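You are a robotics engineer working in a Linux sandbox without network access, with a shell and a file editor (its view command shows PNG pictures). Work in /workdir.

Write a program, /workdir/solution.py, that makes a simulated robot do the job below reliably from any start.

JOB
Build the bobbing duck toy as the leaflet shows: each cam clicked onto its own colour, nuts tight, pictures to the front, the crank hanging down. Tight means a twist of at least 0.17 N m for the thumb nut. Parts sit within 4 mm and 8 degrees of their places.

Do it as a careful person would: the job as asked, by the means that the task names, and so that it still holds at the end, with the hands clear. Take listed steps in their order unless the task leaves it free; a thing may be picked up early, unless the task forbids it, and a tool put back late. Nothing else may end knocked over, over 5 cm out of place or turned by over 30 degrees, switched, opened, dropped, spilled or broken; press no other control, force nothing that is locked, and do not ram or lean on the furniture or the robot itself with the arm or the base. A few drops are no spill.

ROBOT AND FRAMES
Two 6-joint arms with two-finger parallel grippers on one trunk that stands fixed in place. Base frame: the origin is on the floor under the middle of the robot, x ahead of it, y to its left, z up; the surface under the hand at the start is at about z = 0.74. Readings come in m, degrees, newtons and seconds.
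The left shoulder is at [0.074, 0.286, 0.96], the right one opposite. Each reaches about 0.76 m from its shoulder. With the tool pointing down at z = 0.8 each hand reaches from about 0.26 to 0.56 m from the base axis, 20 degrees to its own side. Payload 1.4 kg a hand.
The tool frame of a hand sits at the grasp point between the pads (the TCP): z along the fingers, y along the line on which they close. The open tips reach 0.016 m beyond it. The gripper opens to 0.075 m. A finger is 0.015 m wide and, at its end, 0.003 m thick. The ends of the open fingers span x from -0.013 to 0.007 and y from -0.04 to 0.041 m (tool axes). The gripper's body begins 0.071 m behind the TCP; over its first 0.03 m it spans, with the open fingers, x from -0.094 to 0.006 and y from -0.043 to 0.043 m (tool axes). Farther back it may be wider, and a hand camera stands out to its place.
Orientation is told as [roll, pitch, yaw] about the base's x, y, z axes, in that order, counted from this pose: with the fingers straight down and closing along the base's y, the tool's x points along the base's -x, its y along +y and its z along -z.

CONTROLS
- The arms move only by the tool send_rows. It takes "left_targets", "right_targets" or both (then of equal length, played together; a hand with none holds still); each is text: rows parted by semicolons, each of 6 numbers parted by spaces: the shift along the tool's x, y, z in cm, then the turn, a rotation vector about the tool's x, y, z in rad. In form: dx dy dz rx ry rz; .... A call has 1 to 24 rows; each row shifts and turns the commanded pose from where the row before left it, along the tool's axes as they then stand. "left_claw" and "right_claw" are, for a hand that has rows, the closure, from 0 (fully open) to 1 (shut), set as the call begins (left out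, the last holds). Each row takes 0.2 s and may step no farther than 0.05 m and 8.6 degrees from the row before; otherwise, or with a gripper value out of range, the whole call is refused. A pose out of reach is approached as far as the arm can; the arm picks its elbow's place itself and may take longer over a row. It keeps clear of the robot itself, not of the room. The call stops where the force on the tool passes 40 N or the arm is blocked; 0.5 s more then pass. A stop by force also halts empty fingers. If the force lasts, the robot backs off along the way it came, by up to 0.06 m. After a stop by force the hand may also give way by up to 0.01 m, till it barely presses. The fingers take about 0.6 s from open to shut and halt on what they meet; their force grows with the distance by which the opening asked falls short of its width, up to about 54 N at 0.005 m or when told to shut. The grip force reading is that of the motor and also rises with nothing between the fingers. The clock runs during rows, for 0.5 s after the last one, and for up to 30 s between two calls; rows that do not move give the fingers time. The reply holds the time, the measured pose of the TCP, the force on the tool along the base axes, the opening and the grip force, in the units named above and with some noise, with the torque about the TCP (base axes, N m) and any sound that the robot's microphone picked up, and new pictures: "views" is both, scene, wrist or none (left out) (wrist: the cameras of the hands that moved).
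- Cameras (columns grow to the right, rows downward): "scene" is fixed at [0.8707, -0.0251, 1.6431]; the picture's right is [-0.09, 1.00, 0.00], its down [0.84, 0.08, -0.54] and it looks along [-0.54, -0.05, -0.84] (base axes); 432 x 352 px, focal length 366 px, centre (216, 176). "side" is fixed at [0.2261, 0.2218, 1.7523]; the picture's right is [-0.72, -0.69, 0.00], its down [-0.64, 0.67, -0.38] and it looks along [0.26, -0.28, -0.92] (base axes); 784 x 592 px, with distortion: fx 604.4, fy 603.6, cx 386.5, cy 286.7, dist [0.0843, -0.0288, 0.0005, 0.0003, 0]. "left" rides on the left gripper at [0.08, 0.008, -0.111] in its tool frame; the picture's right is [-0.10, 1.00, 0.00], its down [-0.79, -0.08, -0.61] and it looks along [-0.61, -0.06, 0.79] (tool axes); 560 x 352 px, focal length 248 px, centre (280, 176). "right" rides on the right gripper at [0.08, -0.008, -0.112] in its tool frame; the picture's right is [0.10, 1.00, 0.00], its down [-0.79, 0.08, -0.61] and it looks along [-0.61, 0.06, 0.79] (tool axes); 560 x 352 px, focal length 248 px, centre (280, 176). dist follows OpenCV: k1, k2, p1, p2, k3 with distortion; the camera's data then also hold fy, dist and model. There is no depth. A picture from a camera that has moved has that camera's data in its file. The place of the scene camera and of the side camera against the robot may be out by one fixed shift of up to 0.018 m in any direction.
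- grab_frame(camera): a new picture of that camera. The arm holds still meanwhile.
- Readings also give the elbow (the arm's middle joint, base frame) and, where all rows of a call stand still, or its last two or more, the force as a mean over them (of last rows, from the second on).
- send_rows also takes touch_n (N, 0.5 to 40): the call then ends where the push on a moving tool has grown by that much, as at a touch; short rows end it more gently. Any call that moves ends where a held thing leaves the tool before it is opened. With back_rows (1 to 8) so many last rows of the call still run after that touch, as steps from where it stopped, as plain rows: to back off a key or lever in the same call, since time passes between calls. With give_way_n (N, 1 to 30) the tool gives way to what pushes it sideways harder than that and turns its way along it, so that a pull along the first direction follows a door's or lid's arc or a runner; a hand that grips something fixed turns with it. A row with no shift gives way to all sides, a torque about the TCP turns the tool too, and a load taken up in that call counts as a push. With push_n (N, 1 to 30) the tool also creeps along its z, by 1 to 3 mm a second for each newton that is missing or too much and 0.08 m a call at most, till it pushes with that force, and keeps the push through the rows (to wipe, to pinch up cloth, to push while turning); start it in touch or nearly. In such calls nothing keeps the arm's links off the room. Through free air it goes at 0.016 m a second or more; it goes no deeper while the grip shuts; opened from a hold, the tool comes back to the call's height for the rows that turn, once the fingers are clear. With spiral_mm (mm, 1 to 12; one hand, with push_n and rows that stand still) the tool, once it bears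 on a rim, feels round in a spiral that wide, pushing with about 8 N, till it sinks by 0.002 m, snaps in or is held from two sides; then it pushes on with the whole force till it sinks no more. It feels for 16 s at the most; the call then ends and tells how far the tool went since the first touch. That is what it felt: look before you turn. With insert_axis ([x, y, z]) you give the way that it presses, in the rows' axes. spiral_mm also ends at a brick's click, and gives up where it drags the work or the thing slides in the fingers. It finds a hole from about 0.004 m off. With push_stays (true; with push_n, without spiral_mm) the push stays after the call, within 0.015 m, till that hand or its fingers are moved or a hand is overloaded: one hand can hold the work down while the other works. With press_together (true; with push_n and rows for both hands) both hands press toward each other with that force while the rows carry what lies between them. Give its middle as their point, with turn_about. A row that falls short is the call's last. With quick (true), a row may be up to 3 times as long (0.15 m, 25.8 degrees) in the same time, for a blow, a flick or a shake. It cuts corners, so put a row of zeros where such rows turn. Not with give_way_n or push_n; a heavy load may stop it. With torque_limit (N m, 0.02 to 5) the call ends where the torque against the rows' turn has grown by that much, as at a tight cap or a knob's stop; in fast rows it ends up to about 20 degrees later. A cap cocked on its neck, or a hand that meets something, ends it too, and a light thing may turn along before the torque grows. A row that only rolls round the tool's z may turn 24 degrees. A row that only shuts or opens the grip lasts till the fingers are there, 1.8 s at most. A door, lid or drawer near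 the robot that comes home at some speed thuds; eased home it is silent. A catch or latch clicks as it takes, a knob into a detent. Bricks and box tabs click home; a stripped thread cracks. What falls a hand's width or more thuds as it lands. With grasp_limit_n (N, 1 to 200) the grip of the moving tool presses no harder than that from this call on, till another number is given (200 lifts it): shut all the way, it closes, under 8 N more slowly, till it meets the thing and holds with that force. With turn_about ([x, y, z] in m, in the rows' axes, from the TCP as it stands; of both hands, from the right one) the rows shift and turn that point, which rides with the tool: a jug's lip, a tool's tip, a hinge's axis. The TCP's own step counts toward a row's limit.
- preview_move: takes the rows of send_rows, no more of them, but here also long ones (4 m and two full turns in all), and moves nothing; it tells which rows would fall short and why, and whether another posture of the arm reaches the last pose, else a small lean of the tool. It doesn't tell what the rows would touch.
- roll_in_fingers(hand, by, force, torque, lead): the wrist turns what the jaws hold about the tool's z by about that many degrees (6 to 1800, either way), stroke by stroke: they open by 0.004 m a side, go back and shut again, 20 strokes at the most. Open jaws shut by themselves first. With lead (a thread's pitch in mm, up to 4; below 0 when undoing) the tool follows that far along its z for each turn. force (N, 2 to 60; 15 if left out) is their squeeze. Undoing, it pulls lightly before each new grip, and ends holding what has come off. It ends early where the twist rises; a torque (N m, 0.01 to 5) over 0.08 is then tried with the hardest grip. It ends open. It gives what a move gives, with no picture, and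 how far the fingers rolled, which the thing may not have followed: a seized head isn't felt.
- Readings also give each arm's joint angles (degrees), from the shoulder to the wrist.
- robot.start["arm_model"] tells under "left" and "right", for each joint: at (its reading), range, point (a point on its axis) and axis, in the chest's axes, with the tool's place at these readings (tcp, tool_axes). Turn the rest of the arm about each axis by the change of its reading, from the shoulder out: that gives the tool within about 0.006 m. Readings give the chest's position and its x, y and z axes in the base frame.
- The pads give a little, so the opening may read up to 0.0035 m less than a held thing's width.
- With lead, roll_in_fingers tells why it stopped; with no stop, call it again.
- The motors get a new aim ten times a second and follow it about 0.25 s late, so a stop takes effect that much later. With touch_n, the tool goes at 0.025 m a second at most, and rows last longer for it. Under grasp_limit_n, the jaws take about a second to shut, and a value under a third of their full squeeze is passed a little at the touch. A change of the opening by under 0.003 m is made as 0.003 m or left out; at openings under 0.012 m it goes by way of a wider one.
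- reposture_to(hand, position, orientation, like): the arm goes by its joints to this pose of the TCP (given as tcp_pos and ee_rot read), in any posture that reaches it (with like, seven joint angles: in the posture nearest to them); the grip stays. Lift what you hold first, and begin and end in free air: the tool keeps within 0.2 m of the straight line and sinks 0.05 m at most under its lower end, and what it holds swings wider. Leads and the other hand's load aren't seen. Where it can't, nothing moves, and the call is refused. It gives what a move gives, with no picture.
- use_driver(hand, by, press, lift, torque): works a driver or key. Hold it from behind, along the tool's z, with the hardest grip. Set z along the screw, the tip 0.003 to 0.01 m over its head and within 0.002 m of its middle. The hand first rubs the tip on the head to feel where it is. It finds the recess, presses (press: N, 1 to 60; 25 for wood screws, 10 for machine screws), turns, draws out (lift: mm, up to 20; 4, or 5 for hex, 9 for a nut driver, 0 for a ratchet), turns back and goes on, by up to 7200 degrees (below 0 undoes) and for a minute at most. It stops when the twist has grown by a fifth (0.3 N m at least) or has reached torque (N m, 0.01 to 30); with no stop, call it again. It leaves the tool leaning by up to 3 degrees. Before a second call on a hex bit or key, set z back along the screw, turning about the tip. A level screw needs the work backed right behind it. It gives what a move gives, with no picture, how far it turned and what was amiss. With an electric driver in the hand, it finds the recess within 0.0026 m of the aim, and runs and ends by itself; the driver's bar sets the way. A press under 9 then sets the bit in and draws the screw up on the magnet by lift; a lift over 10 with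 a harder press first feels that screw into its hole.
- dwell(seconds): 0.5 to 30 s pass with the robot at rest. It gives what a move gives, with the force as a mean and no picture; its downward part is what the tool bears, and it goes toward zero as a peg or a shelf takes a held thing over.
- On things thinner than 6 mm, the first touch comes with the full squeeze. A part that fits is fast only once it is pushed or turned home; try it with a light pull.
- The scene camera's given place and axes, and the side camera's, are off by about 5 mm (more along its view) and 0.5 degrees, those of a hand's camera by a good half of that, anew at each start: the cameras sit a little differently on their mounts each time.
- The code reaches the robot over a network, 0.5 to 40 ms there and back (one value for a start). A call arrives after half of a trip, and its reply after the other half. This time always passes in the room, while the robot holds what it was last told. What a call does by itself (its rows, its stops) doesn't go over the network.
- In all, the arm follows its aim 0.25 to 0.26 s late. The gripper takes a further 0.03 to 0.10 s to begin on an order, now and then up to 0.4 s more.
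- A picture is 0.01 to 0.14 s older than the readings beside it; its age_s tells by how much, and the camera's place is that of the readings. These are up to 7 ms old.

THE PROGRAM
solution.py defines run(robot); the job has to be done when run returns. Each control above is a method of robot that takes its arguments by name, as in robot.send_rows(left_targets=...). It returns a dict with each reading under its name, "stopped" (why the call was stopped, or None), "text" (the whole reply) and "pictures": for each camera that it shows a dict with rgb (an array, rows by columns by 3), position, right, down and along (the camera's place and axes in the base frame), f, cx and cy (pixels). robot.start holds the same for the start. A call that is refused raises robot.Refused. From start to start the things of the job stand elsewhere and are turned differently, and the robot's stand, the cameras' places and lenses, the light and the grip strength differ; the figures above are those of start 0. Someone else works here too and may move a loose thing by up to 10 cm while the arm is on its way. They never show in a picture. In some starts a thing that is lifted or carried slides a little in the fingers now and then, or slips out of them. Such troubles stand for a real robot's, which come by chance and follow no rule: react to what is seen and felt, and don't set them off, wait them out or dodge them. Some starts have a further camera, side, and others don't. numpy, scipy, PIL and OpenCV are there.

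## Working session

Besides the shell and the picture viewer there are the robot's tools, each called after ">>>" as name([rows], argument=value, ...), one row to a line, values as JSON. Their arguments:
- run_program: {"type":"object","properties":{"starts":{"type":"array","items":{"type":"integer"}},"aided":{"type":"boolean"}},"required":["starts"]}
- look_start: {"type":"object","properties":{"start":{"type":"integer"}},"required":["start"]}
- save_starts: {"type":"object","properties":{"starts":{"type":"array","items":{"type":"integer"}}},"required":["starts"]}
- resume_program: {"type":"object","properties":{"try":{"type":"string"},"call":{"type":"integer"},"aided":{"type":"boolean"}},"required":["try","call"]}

Start 0 reads:
time: 0.0
left_tcp_pos: [0.2701, 0.0428, 0.9703]
left_ee_rot: [0.1, -0.4, -0.2]
left_ft_force: [0.0, -0.4, -0.1]
left_wrist_torque: [-0.01, 0.0, 0.02]
left_gripper_width: 0.0751
left_finger_force: 0.0
left_joint angles: [45.5, 19.6, 0.0, 83.6, 76.5, 90.4, 45.4]
left_elbow: [0.1361, 0.2231, 1.2092]
right_tcp_pos: [0.2828, -0.1769, 0.9945]
right_ee_rot: [0.4, 0.1, 0.0]
right_ft_force: [0.7, -0.6, -0.5]
right_wrist_torque: [0.03, -0.01, -0.02]
right_gripper_width: 0.0751
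right_finger_force: 0.1
right_joint angles: [24.6, 4.7, 0.0, 96.4, 78.8, 89.6, 24.6]
right_elbow: [0.098, -0.2831, 1.2229]
chest position: [-0.0001, 0.0001, 0.9601]
chest axes: [[1.0, 0.0, 0.0], [0.0, 1.0, 0.0], [0.0, 0.0, 1.0]]
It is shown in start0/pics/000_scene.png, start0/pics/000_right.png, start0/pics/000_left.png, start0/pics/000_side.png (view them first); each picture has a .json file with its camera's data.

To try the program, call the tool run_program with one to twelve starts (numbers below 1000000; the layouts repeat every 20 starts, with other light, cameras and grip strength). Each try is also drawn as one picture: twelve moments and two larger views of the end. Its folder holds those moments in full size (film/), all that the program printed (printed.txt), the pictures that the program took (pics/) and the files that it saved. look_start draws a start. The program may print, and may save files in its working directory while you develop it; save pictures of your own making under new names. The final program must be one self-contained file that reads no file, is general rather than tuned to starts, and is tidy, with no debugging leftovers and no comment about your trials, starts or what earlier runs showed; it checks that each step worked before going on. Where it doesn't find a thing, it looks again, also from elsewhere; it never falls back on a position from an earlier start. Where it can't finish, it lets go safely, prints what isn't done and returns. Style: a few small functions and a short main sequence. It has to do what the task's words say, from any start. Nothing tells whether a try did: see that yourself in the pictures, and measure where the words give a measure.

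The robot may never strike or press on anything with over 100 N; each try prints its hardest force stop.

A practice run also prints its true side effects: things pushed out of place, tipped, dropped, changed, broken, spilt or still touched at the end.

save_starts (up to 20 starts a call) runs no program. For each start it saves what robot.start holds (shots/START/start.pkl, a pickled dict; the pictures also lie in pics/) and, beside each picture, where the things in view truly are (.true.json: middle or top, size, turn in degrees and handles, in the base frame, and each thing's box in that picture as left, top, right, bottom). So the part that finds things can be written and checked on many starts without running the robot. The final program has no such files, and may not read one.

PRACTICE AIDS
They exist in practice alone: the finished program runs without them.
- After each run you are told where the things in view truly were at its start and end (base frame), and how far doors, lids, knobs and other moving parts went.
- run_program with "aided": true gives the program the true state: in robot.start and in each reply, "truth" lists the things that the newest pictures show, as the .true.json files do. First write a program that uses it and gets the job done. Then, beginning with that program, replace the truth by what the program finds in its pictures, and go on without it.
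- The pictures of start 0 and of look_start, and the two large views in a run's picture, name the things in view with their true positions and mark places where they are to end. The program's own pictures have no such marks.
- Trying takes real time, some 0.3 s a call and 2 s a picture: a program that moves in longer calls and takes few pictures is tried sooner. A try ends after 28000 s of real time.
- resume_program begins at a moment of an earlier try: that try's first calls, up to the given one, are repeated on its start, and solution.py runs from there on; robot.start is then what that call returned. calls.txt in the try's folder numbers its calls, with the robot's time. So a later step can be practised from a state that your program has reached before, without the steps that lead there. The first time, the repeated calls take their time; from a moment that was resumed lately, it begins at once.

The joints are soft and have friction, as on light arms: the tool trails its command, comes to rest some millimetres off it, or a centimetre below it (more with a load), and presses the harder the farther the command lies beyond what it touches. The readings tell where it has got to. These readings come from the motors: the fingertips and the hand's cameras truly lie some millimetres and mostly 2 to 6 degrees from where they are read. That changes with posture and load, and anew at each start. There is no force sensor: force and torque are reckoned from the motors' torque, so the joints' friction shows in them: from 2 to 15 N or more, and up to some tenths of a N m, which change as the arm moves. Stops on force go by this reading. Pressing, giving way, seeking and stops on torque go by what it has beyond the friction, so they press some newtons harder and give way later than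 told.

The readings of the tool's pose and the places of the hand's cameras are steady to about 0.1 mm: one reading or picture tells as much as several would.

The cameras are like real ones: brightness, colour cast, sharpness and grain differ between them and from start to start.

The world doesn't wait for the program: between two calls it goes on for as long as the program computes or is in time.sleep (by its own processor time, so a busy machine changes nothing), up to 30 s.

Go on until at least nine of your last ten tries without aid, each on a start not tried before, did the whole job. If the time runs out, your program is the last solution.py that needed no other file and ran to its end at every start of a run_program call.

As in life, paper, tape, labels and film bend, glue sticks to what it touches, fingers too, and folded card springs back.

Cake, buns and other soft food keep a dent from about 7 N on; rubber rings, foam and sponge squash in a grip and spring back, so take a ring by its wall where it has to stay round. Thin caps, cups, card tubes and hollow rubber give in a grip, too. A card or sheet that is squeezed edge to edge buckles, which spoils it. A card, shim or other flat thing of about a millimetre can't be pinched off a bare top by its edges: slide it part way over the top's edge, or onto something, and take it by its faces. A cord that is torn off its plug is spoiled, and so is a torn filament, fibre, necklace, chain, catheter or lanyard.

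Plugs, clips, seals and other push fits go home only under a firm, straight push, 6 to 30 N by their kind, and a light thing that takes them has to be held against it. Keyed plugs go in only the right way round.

```bash
cd /workdir; ls -laR . | head -60; nproc; free -g; python3 -c "import numpy, scipy, cv2, PIL; print(numpy.__version__, scipy.__version__, cv2.__version__, PIL.__version__)"; python3 --version; pip list 2>/dev/null
```

```text
.:
total 16
drwxr-xr-x  4 agent agent 4096 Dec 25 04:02 .
drwxr-xr-x 22 root  root  4096 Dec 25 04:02 ..
drwxr-xr-x  2 agent agent 4096 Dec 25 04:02 pics
drwxr-xr-x  3 agent agent 4096 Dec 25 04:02 start0

./pics:
total 8
drwxr-xr-x 2 agent agent 4096 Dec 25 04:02 .
drwxr-xr-x 4 agent agent 4096 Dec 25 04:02 ..

./start0:
total 12
drwxr-xr-x 3 agent agent 4096 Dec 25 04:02 .
drwxr-xr-x 4 agent agent 4096 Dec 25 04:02 ..
drwxr-xr-x 2 agent agent 4096 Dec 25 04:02 pics

./start0/pics:
total 1460
drwxr-xr-x 2 agent agent   4096 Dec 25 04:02 .
drwxr-xr-x 3 agent agent   4096 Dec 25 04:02 ..
-rw-r--r-- 1 agent agent    198 Jan  1  1970 000_left.json
-rw-r--r-- 1 agent agent 297103 Jan  1  1970 000_left.png
-rw-r--r-- 1 agent agent    197 Jan  1  1970 000_right.json
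-rw-r--r-- 1 agent agent 294756 Jan  1  1970 000_right.png
-rw-r--r-- 1 agent agent    196 Jan  1  1970 000_scene.json
-rw-r--r-- 1 agent agent 283535 Jan  1  1970 000_scene.png
-rw-r--r-- 1 agent agent    276 Jan  1  1970 000_side.json
-rw-r--r-- 1 agent agent 589418 Jan  1  1970 000_side.png
2
               total        used        free      shared  buff/cache   available
Mem:               3           0           3           0           0           3
Swap:              0           0           0
2.3.5 1.16.1 4.12.0 12.3.0
Python 3.13.15
```

View /workdir/start0/pics/000_scene.png

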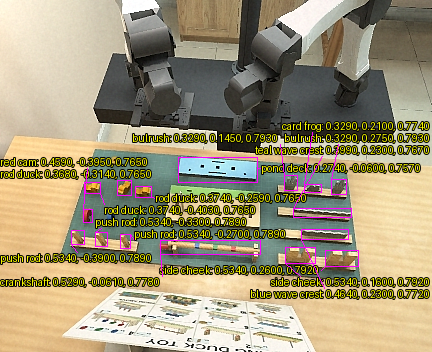

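View /workdir/start0/pics/000_side.png

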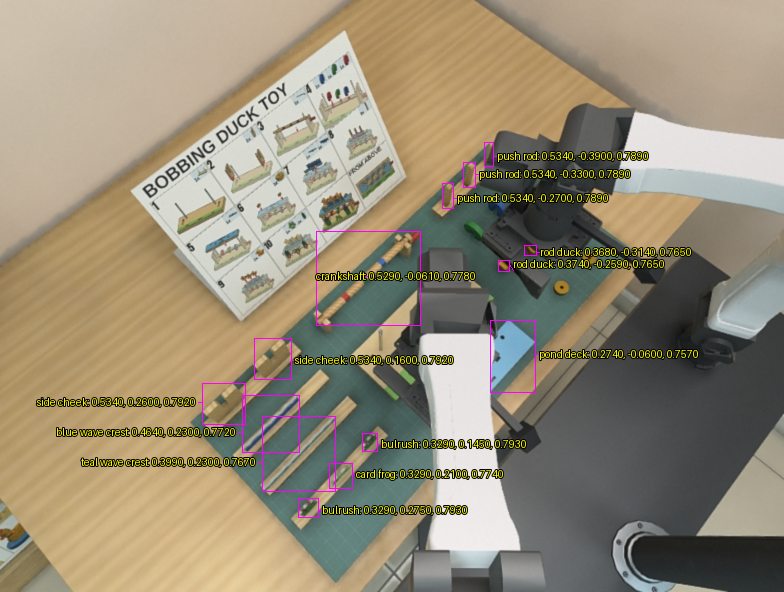

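View /workdir/start0/pics/000_left.png

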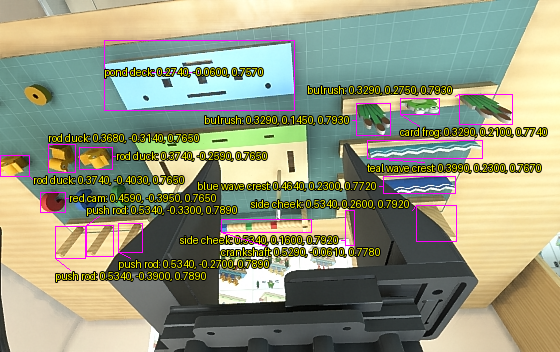

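View /workdir/start0/pics/000_right.png

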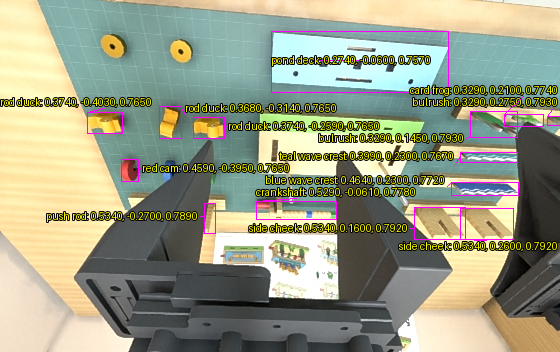

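>>> save_starts(starts=[0,1,2,3,4,5,6,7,8,9,10,11,12,13,14,15,16,17,18,19])

```text
shots/0: start.pkl, pics/000_scene.true.json, pics/000_right.true.json, pics/000_left.true.json, pics/000_side.true.json
shots/1: start.pkl, pics/000_scene.true.json, pics/000_right.true.json, pics/000_left.true.json, pics/000_side.true.json
shots/2: start.pkl, pics/000_scene.true.json, pics/000_right.true.json, pics/000_left.true.json, pics/000_side.true.json
shots/3: start.pkl, pics/000_scene.true.json, pics/000_right.true.json, pics/000_left.true.json, pics/000_side.true.json
shots/4: start.pkl, pics/000_scene.true.json, pics/000_right.true.json, pics/000_left.true.json, pics/000_side.true.json
shots/5: start.pkl, pics/000_scene.true.json, pics/000_right.true.json, pics/000_left.true.json, pics/000_side.true.json
shots/6: start.pkl, pics/000_scene.true.json, pics/000_right.true.json, pics/000_left.true.json, pics/000_side.true.json
shots/7: start.pkl, pics/000_scene.true.json, pics/000_right.true.json, pics/000_left.true.json, pics/000_side.true.json
shots/8: start.pkl, pics/000_scene.true.json, pics/000_right.true.json, pics/000_left.true.json, pics/000_side.true.json
shots/9: start.pkl, pics/000_scene.true.json, pics/000_right.true.json, pics/000_left.true.json, pics/000_side.true.json
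shots/10: start.pkl, pics/000_scene.true.json, pics/000_right.true.json, pics/000_left.true.json, pics/000_side.true.json
shots/11: start.pkl, pics/000_scene.true.json, pics/000_right.true.json, pics/000_left.true.json, pics/000_side.true.json
shots/12: start.pkl, pics/000_scene.true.json, pics/000_right.true.json, pics/000_left.true.json, pics/000_side.true.json
shots/13: start.pkl, pics/000_scene.true.json, pics/000_right.true.json, pics/000_left.true.json, pics/000_side.true.json
shots/14: start.pkl, pics/000_scene.true.json, pics/000_right.true.json, pics/000_left.true.json, pics/000_side.true.json
shots/15: start.pkl, pics/000_scene.true.json, pics/000_right.true.json, pics/000_left.true.json, pics/000_side.true.json
shots/16: start.pkl, pics/000_scene.true.json, pics/000_right.true.json, pics/000_left.true.json, pics/000_side.true.json
shots/17: start.pkl, pics/000_scene.true.json, pics/000_right.true.json, pics/000_left.true.json, pics/000_side.true.json
shots/18: start.pkl, pics/000_scene.true.json, pics/000_right.true.json, pics/000_left.true.json, pics/000_side.true.json
shots/19: start.pkl, pics/000_scene.true.json, pics/000_right.true.json, pics/000_left.true.json, pics/000_side.true.json
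```

```bash
cd /workdir; cat start0/pics/*.json; ls -R shots | head -40
```

```text
{"position": [0.1901, 0.0498, 1.0814], "right": [0.1009, 0.9949, 0.0027], "down": [0.7821, -0.081, 0.6178], "along": [0.6149, -0.0602, -0.7863], "f": 248.2, "cx": 280.0, "cy": 176.0, "age_s": 0.025}{"position": [0.2029, -0.185, 1.1052], "right": [-0.0973, 0.9952, 0.0073], "down": [0.7878, 0.0725, 0.6117], "along": [0.6083, 0.0653, -0.791], "f": 248.2, "cx": 280.0, "cy": 176.0, "age_s": 0.019}{"position": [0.8707, -0.0251, 1.6431], "right": [-0.0932, 0.9956, 0.0], "down": [0.838, 0.0784, -0.54], "along": [-0.5377, -0.0503, -0.8416], "f": 366.1, "cx": 216.0, "cy": 176.0, "age_s": 0.073}{"position": [0.2261, 0.2218, 1.7523], "right": [-0.7224, -0.6914, 0.0], "down": [-0.6394, 0.6681, -0.3806], "along": [0.2632, -0.275, -0.9247], "f": 604.4, "cx": 386.5, "cy": 286.7, "fy": 603.6, "dist": [0.0843, -0.0288, 0.0005, 0.0003, 0], "model": "radial", "age_s": 0.086}shots:
0
1
10
11
12
13
14
15
16
17
18
19
2
3
4
5
6
7
8
9

shots/0:
pics
start.pkl

shots/0/pics:
000_left.json
000_left.png
000_left.true.json
000_right.json
000_right.png
000_right.true.json
000_scene.json
000_scene.png
000_scene.true.json
000_side.json
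000_side.png
000_side.true.json
```

```bash
cd /workdir; for f in shots/0/pics/*.true.json; do echo $f; cat $f; echo; done; python3 -c "
import pickle
d=pickle.load(open('shots/0/start.pkl','rb'))
for k,v in d.items():
    if k!='pictures': print(k, repr(v))
for k,v in d['pictures'].items(): print(k,{a:(b if a!='rgb' else b.shape) for a,b in v.items()})
"; ls shots/*/pics/*side.png
```

```text
shots/0/pics/000_left.true.json
{"time_s": 0.0, "things": [{"name": "side cheek", "centre": [0.534, 0.26, 0.792], "size": [0.058, 0.009, 0.083], "yaw": -90.0, "tilt": 0, "foot_top_z": [0.751, 0.834], "box": [416, 205, 456, 241]}, {"name": "side cheek", "centre": [0.534, 0.16, 0.792], "size": [0.058, 0.009, 0.083], "yaw": -90.0, "tilt": 0, "foot_top_z": [0.751, 0.834], "box": [345, 210, 354, 245]}, {"name": "crankshaft", "centre": [0.529, -0.061, 0.778], "size": [0.251, 0.016, 0.038], "yaw": -90.0, "tilt": 0, "foot_top_z": [0.759, 0.797], "box": [221, 219, 311, 232]}, {"name": "pond deck", "centre": [0.274, -0.06, 0.757], "size": [0.224, 0.058, 0.016], "yaw": -90.0, "tilt": 0, "foot_top_z": [0.749, 0.765], "box": [104, 40, 294, 110]}, {"name": "push rod", "centre": [0.534, -0.27, 0.789], "size": [0.01, 0.01, 0.078], "yaw": -90.0, "tilt": 0, "foot_top_z": [0.75, 0.828], "box": [118, 223, 142, 252]}, {"name": "rod duck", "centre": [0.374, -0.259, 0.765], "size": [0.042, 0.017, 0.033], "yaw": -90.0, "tilt": 0, "foot_top_z": [0.749, 0.782], "box": [79, 147, 112, 169]}, {"name": "push rod", "centre": [0.534, -0.33, 0.789], "size": [0.01, 0.01, 0.078], "yaw": -90.0, "tilt": 0, "foot_top_z": [0.75, 0.828], "box": [86, 225, 113, 256]}, {"name": "rod duck", "centre": [0.368, -0.314, 0.765], "size": [0.042, 0.017, 0.033], "yaw": 160.0, "tilt": 0, "foot_top_z": [0.749, 0.782], "box": [48, 144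, 75, 172]}, {"name": "push rod", "centre": [0.534, -0.39, 0.789], "size": [0.01, 0.01, 0.078], "yaw": -90.0, "tilt": 0, "foot_top_z": [0.75, 0.828], "box": [55, 226, 85, 258]}, {"name": "rod duck", "centre": [0.374, -0.403, 0.765], "size": [0.042, 0.017, 0.033], "yaw": -90.0, "tilt": 0, "foot_top_z": [0.749, 0.782], "box": [0, 155, 29, 176]}, {"name": "teal wave crest", "centre": [0.399, 0.23, 0.767], "size": [0.15, 0.004, 0.032], "yaw": -90.0, "tilt": 0, "foot_top_z": [0.751, 0.783], "box": [367, 140, 482, 158]}, {"name": "blue wave crest", "centre": [0.464, 0.23, 0.772], "size": [0.112, 0.004, 0.043], "yaw": -90.0, "tilt": 0, "foot_top_z": [0.751, 0.794], "box": [383, 176, 455, 193]}, {"name": "bulrush", "centre": [0.329, 0.275, 0.793], "size": [0.03, 0.004, 0.085], "yaw": -90.0, "tilt": 0, "foot_top_z": [0.751, 0.836], "box": [459, 94, 512, 124]}, {"name": "bulrush", "centre": [0.329, 0.145, 0.793], "size": [0.03, 0.004, 0.085], "yaw": -90.0, "tilt": 0, "foot_top_z": [0.751, 0.836], "box": [356, 103, 390, 135]}, {"name": "card frog", "centre": [0.329, 0.21, 0.774], "size": [0.046, 0.004, 0.046], "yaw": -90.0, "tilt": 0, "foot_top_z": [0.751, 0.797], "box": [400, 98, 439, 114]}, {"name": "red cam", "centre": [0.459, -0.395, 0.765], "size": [0.01, 0.036, 0.032], "yaw": -90.0, "tilt": 0, "foot_top_z": [0.749, 0.781], "box": [40, 192, 65, 212]}]}
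shots/0/pics/000_right.true.json
{"time_s": 0.0, "things": [{"name": "side cheek", "centre": [0.534, 0.26, 0.792], "size": [0.058, 0.009, 0.083], "yaw": -90.0, "tilt": 0, "foot_top_z": [0.751, 0.834], "box": [460, 208, 513, 239]}, {"name": "side cheek", "centre": [0.534, 0.16, 0.792], "size": [0.058, 0.009, 0.083], "yaw": -90.0, "tilt": 0, "foot_top_z": [0.751, 0.834], "box": [414, 207, 465, 239]}, {"name": "crankshaft", "centre": [0.529, -0.061, 0.778], "size": [0.251, 0.016, 0.038], "yaw": -90.0, "tilt": 0, "foot_top_z": [0.759, 0.797], "box": [256, 201, 336, 219]}, {"name": "pond deck", "centre": [0.274, -0.06, 0.757], "size": [0.224, 0.058, 0.016], "yaw": -90.0, "tilt": 0, "foot_top_z": [0.749, 0.765], "box": [271, 31, 448, 92]}, {"name": "push rod", "centre": [0.534, -0.27, 0.789], "size": [0.01, 0.01, 0.078], "yaw": -90.0, "tilt": 0, "foot_top_z": [0.75, 0.828], "box": [204, 203, 215, 233]}, {"name": "rod duck", "centre": [0.374, -0.259, 0.765], "size": [0.042, 0.017, 0.033], "yaw": -90.0, "tilt": 0, "foot_top_z": [0.749, 0.782], "box": [193, 117, 224, 138]}, {"name": "push rod", "centre": [0.534, -0.33, 0.789], "size": [0.01, 0.01, 0.078], "yaw": -90.0, "tilt": 0, "foot_top_z": [0.75, 0.828]}, {"name": "rod duck", "centre": [0.368, -0.314, 0.765], "size": [0.042, 0.017, 0.033], "yaw": 160.0, "tilt": 0, "foot_top_z": [0.749, 0.782], "box": [159, 106, 181, 138]}, {"name": "push rod", "centre": [0.534, -0.39, 0.789], "size": [0.01, 0.01, 0.078], "yaw": -90.0, "tilt": 0, "foot_top_z": [0.75, 0.828]}, {"name": "rod duck", "centre": [0.374, -0.403, 0.765], "size": [0.042, 0.017, 0.033], "yaw": -90.0, "tilt": 0, "foot_top_z": [0.749, 0.782], "box": [87, 112, 122, 133]}, {"name": "teal wave crest", "centre": [0.399, 0.23, 0.767], "size": [0.15, 0.004, 0.032], "yaw": -90.0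, "tilt": 0, "foot_top_z": [0.751, 0.783], "box": [460, 152, 517, 162]}, {"name": "blue wave crest", "centre": [0.464, 0.23, 0.772], "size": [0.112, 0.004, 0.043], "yaw": -90.0, "tilt": 0, "foot_top_z": [0.751, 0.794], "box": [451, 182, 518, 195]}, {"name": "bulrush", "centre": [0.329, 0.275, 0.793], "size": [0.03, 0.004, 0.085], "yaw": -90.0, "tilt": 0, "foot_top_z": [0.751, 0.836], "box": [547, 116, 560, 125]}, {"name": "bulrush", "centre": [0.329, 0.145, 0.793], "size": [0.03, 0.004, 0.085], "yaw": -90.0, "tilt": 0, "foot_top_z": [0.751, 0.836], "box": [470, 111, 517, 137]}, {"name": "card frog", "centre": [0.329, 0.21, 0.774], "size": [0.046, 0.004, 0.046], "yaw": -90.0, "tilt": 0, "foot_top_z": [0.751, 0.797], "box": [504, 114, 543, 126]}, {"name": "red cam", "centre": [0.459, -0.395, 0.765], "size": [0.01, 0.036, 0.032], "yaw": -90.0, "tilt": 0, "foot_top_z": [0.749, 0.781], "box": [121, 159, 138, 181]}]}
shots/0/pics/000_scene.true.json
{"time_s": 0.0, "things": [{"name": "side cheek", "centre": [0.534, 0.26, 0.792], "size": [0.058, 0.009, 0.083], "yaw": -90.0, "tilt": 0, "foot_top_z": [0.751, 0.834], "box": [325, 250, 358, 266]}, {"name": "side cheek", "centre": [0.534, 0.16, 0.792], "size": [0.058, 0.009, 0.083], "yaw": -90.0, "tilt": 0, "foot_top_z": [0.751, 0.834], "box": [285, 247, 315, 263]}, {"name": "crankshaft", "centre": [0.529, -0.061, 0.778], "size": [0.251, 0.016, 0.038], "yaw": -90.0, "tilt": 0, "foot_top_z": [0.759, 0.797], "box": [160, 240, 260, 254]}, {"name": "pond deck", "centre": [0.274, -0.06, 0.757], "size": [0.224, 0.058, 0.016], "yaw": -90.0, "tilt": 0, "foot_top_z": [0.749, 0.765], "box": [178, 157, 257, 182]}, {"name": "push rod", "centre": [0.534, -0.27, 0.789], "size": [0.01, 0.01, 0.078], "yaw": -90.0, "tilt": 0, "foot_top_z": [0.75, 0.828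], "box": [120, 234, 130, 248]}, {"name": "rod duck", "centre": [0.374, -0.259, 0.765], "size": [0.042, 0.017, 0.033], "yaw": -90.0, "tilt": 0, "foot_top_z": [0.749, 0.782], "box": [135, 186, 151, 197]}, {"name": "push rod", "centre": [0.534, -0.33, 0.789], "size": [0.01, 0.01, 0.078], "yaw": -90.0, "tilt": 0, "foot_top_z": [0.75, 0.828], "box": [95, 232, 107, 246]}, {"name": "rod duck", "centre": [0.368, -0.314, 0.765], "size": [0.042, 0.017, 0.033], "yaw": 160.0, "tilt": 0, "foot_top_z": [0.749, 0.782], "box": [117, 180, 131, 195]}, {"name": "push rod", "centre": [0.534, -0.39, 0.789], "size": [0.01, 0.01, 0.078], "yaw": -90.0, "tilt": 0, "foot_top_z": [0.75, 0.828], "box": [71, 230, 84, 244]}, {"name": "rod duck", "centre": [0.374, -0.403, 0.765], "size": [0.042, 0.017, 0.033], "yaw": -90.0, "tilt": 0, "foot_top_z": [0.749, 0.782], "box": [84, 182, 100, 193]}, {"name": "teal wave crest", "centre": [0.399, 0.23, 0.767], "size": [0.15, 0.004, 0.032], "yaw": -90.0, "tilt": 0, "foot_top_z": [0.751, 0.783], "box": [293, 208, 351, 217]}, {"name": "blue wave crest", "centre": [0.464, 0.23, 0.772], "size": [0.112, 0.004, 0.043], "yaw": -90.0, "tilt": 0, "foot_top_z": [0.751, 0.794], "box": [301, 229, 348, 239]}, {"name": "bulrush", "centre": [0.329, 0.275, 0.793], "size": [0.03, 0.004, 0.085], "yaw": -90.0, "tilt": 0, "foot_top_z": [0.751, 0.836], "box": [331, 179, 346, 194]}, {"name": "bulrush", "centre": [0.329, 0.145, 0.793], "size": [0.03, 0.004, 0.085], "yaw": -90.0, "tilt": 0, "foot_top_z": [0.751, 0.836], "box": [284, 175, 297, 190]}, {"name": "card frog", "centre": [0.329, 0.21, 0.774], "size": [0.046, 0.004, 0.046], "yaw": -90.0, "tilt": 0, "foot_top_z": [0.751, 0.797], "box": [304, 184, 321, 192]}, {"name": "red cam", "centre": [0.459, -0.395, 0.765], "size": [0.01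, 0.036, 0.032], "yaw": -90.0, "tilt": 0, "foot_top_z": [0.749, 0.781], "box": [83, 209, 92, 222]}]}
shots/0/pics/000_side.true.json
{"time_s": 0.0, "things": [{"name": "side cheek", "centre": [0.534, 0.26, 0.792], "size": [0.058, 0.009, 0.083], "yaw": -90.0, "tilt": 0, "foot_top_z": [0.751, 0.834], "box": [202, 383, 245, 424]}, {"name": "side cheek", "centre": [0.534, 0.16, 0.792], "size": [0.058, 0.009, 0.083], "yaw": -90.0, "tilt": 0, "foot_top_z": [0.751, 0.834], "box": [254, 338, 291, 379]}, {"name": "crankshaft", "centre": [0.529, -0.061, 0.778], "size": [0.251, 0.016, 0.038], "yaw": -90.0, "tilt": 0, "foot_top_z": [0.759, 0.797], "box": [316, 231, 420, 325]}, {"name": "pond deck", "centre": [0.274, -0.06, 0.757], "size": [0.224, 0.058, 0.016], "yaw": -90.0, "tilt": 0, "foot_top_z": [0.749, 0.765], "box": [490, 320, 535, 392]}, {"name": "push rod", "centre": [0.534, -0.27, 0.789], "size": [0.01, 0.01, 0.078], "yaw": -90.0, "tilt": 0, "foot_top_z": [0.75, 0.828], "box": [442, 183, 453, 208]}, {"name": "rod duck", "centre": [0.374, -0.259, 0.765], "size": [0.042, 0.017, 0.033], "yaw": -90.0, "tilt": 0, "foot_top_z": [0.749, 0.782], "box": [498, 260, 509, 271]}, {"name": "push rod", "centre": [0.534, -0.33, 0.789], "size": [0.01, 0.01, 0.078], "yaw": -90.0, "tilt": 0, "foot_top_z": [0.75, 0.828], "box": [463, 162, 475, 187]}, {"name": "rod duck", "centre": [0.368, -0.314, 0.765], "size": [0.042, 0.017, 0.033], "yaw": 160.0, "tilt": 0, "foot_top_z": [0.749, 0.782], "box": [524, 245, 536, 255]}, {"name": "push rod", "centre": [0.534, -0.39, 0.789], "size": [0.01, 0.01, 0.078], "yaw": -90.0, "tilt": 0, "foot_top_z": [0.75, 0.828], "box": [484, 142, 493, 166]}, {"name": "rod duck", "centre": [0.374, -0.403, 0.765], "size": [0.042, 0.017, 0.033], "yaw": -90.0, "tilt": 0, "foot_top_z":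 [0.749, 0.782]}, {"name": "teal wave crest", "centre": [0.399, 0.23, 0.767], "size": [0.15, 0.004, 0.032], "yaw": -90.0, "tilt": 0, "foot_top_z": [0.751, 0.783], "box": [262, 416, 335, 491]}, {"name": "blue wave crest", "centre": [0.464, 0.23, 0.772], "size": [0.112, 0.004, 0.043], "yaw": -90.0, "tilt": 0, "foot_top_z": [0.751, 0.794], "box": [242, 395, 299, 452]}, {"name": "bulrush", "centre": [0.329, 0.275, 0.793], "size": [0.03, 0.004, 0.085], "yaw": -90.0, "tilt": 0, "foot_top_z": [0.751, 0.836], "box": [298, 498, 318, 517]}, {"name": "bulrush", "centre": [0.329, 0.145, 0.793], "size": [0.03, 0.004, 0.085], "yaw": -90.0, "tilt": 0, "foot_top_z": [0.751, 0.836], "box": [362, 433, 377, 451]}, {"name": "card frog", "centre": [0.329, 0.21, 0.774], "size": [0.046, 0.004, 0.046], "yaw": -90.0, "tilt": 0, "foot_top_z": [0.751, 0.797], "box": [329, 463, 352, 488]}, {"name": "red cam", "centre": [0.459, -0.395, 0.765], "size": [0.01, 0.036, 0.032], "yaw": -90.0, "tilt": 0, "foot_top_z": [0.749, 0.781]}]}
stopped None
text 'time: 0.0\nleft_tcp_pos: [0.2701, 0.0428, 0.9703]\nleft_ee_rot: [0.1, -0.4, -0.2]\nleft_ft_force: [0.0, -0.4, -0.1]\nleft_wrist_torque: [-0.01, 0.0, 0.02]\nleft_gripper_width: 0.0751\nleft_finger_force: 0.0\nleft_joint angles: [45.5, 19.6, 0.0, 83.6, 76.5, 90.4, 45.4]\nleft_elbow: [0.1361, 0.2231, 1.2092]\nright_tcp_pos: [0.2828, -0.1769, 0.9945]\nright_ee_rot: [0.4, 0.1, 0.0]\nright_ft_force: [0.7, -0.6, -0.5]\nright_wrist_torque: [0.03, -0.01, -0.02]\nright_gripper_width: 0.0751\nright_finger_force: 0.1\nright_joint angles: [24.6, 4.7, 0.0, 96.4, 78.8, 89.6, 24.6]\nright_elbow: [0.098, -0.2831, 1.2229]\nchest position: [-0.0001, 0.0001, 0.9601]\nchest axes: [[1.0, 0.0, 0.0], [0.0, 1.0, 0.0], [0.0, 0.0, 1.0]]'
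time 0.0
left_tcp_pos [0.2701, 0.0428, 0.9703]
left_ee_rot [0.1, -0.4, -0.2]
left_ft_force [0.0, -0.4, -0.1]
left_wrist_torque [-0.01, 0.0, 0.02]
left_gripper_width 0.0751
left_finger_force 0.0
left_joint angles [45.5, 19.6, 0.0, 83.6, 76.5, 90.4, 45.4]
left_elbow [0.1361, 0.2231, 1.2092]
right_tcp_pos [0.2828, -0.1769, 0.9945]
right_ee_rot [0.4, 0.1, 0.0]
right_ft_force [0.7, -0.6, -0.5]
right_wrist_torque [0.03, -0.01, -0.02]
right_gripper_width 0.0751
right_finger_force 0.1
right_joint angles [24.6, 4.7, 0.0, 96.4, 78.8, 89.6, 24.6]
right_elbow [0.098, -0.2831, 1.2229]
chest position [-0.0001, 0.0001, 0.9601]
chest axes [[1.0, 0.0, 0.0], [0.0, 1.0, 0.0], [0.0, 0.0, 1.0]]
arm_model {'left': {'at': [45.52, 19.6, 0.0, 83.62, 76.51, 90.37, 45.36], 'range': [[-148.0, 173.0], [-88.0, 118.0], [0.0, 0.0], [2.0, 175.0], [-88.0, 88.0], [2.0, 178.0], [-118.0, 118.0]], 'point': [[0.06, 0.3, -0.0409], [0.074, 0.2857, 0.0], [0.074, 0.2857, 0.0], [0.1361, 0.2225, 0.2487], [0.3128, 0.0426, 0.2511], [0.3407, 0.0141, 0.1772], [0.3133, 0.0424, 0.1418]], 'axis': [[0.0, 0.0, -1.0], [0.7135, 0.7007, 0.0], [0.0, 0.0, 0.0], [0.7135, 0.7007, 0.0], [0.7135, 0.7007, 0.0], [0.7007, -0.7135, 0.0045], [-0.0078, -0.0013, 1.0]], 'slides': [False, False, False, False, False, False, False], 'tcp': [0.2703, 0.0427, 0.0104], 'tool_axes': [[-1.0, 0.0029, -0.0078], [0.0028, 1.0, 0.0013], [0.0078, 0.0013, -1.0]]}, 'right': {'at': [24.61, 4.7, 0.0, 96.43, 78.78, 89.63, 24.6], 'range': [[-148.0, 173.0], [-88.0, 118.0], [0.0, 0.0], [2.0, 175.0], [-88.0, 88.0], [2.0, 178.0], [-118.0, 118.0]], 'point': [[0.06, -0.3, -0.0409], [0.0782, -0.2916, 0.0], [0.0782, -0.2916, 0.0], [0.0979, -0.2826, 0.2631], [0.3269, -0.1777, 0.2747], [0.363, -0.1612, 0.2007], [0.327, -0.1775, 0.1654]], 'axis': [[0.0, 0.0, 1.0], [-0.4164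, 0.9092, 0.0], [0.0, 0.0, 0.0], [-0.4164, 0.9092, 0.0], [-0.4164, 0.9092, 0.0], [-0.9092, -0.4164, -0.0016], [-0.0012, 0.0065, -1.0]], 'slides': [False, False, False, False, False, False, False], 'tcp': [0.2829, -0.1766, 0.0344], 'tool_axes': [[-1.0, -0.0002, 0.0012], [-0.0002, 1.0, 0.0065], [-0.0012, 0.0065, -1.0]]}}
scene {'position': array([ 0.8707, -0.0251,  1.6431]), 'right': array([-0.0932,  0.9956,  0.    ]), 'down': array([ 0.838 ,  0.0784, -0.54  ]), 'along': array([-0.5377, -0.0503, -0.8416]), 'f': 366.1, 'cx': 216.0, 'cy': 176.0, 'age_s': 0.073, 'rgb': (352, 432, 3)}
right {'position': array([ 0.2029, -0.185 ,  1.1052]), 'right': array([-0.0973,  0.9952,  0.0073]), 'down': array([0.7878, 0.0725, 0.6117]), 'along': array([ 0.6083,  0.0653, -0.791 ]), 'f': 248.2, 'cx': 280.0, 'cy': 176.0, 'age_s': 0.019, 'rgb': (352, 560, 3)}
left {'position': array([0.1901, 0.0498, 1.0814]), 'right': array([0.1009, 0.9949, 0.0027]), 'down': array([ 0.7821, -0.081 ,  0.6178]), 'along': array([ 0.6149, -0.0602, -0.7863]), 'f': 248.2, 'cx': 280.0, 'cy': 176.0, 'age_s': 0.025, 'rgb': (352, 560, 3)}
side {'position': array([0.2261, 0.2218, 1.7523]), 'right': array([-0.7224, -0.6914,  0.    ]), 'down': array([-0.6394,  0.6681, -0.3806]), 'along': array([ 0.2632, -0.275 , -0.9247]), 'f': 604.4, 'cx': 386.5, 'cy': 286.7, 'fy': 603.6, 'dist': array([ 0.0843, -0.0288,  0.0005,  0.0003,  0.    ]), 'model': 'radial', 'age_s': 0.086, 'rgb': (592, 784, 3)}
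shots/0/pics/000_side.png
shots/1/pics/000_side.png
shots/10/pics/000_side.png
shots/11/pics/000_side.png
shots/12/pics/000_side.png
shots/13/pics/000_side.png
shots/14/pics/000_side.png
shots/15/pics/000_side.png
shots/16/pics/000_side.png
shots/17/pics/000_side.png
shots/18/pics/000_side.png
shots/19/pics/000_side.png
shots/2/pics/000_side.png
shots/3/pics/000_side.png
shots/4/pics/000_side.png
shots/5/pics/000_side.png
shots/6/pics/000_side.png
shots/7/pics/000_side.png
shots/8/pics/000_side.png
shots/9/pics/000_side.png
```

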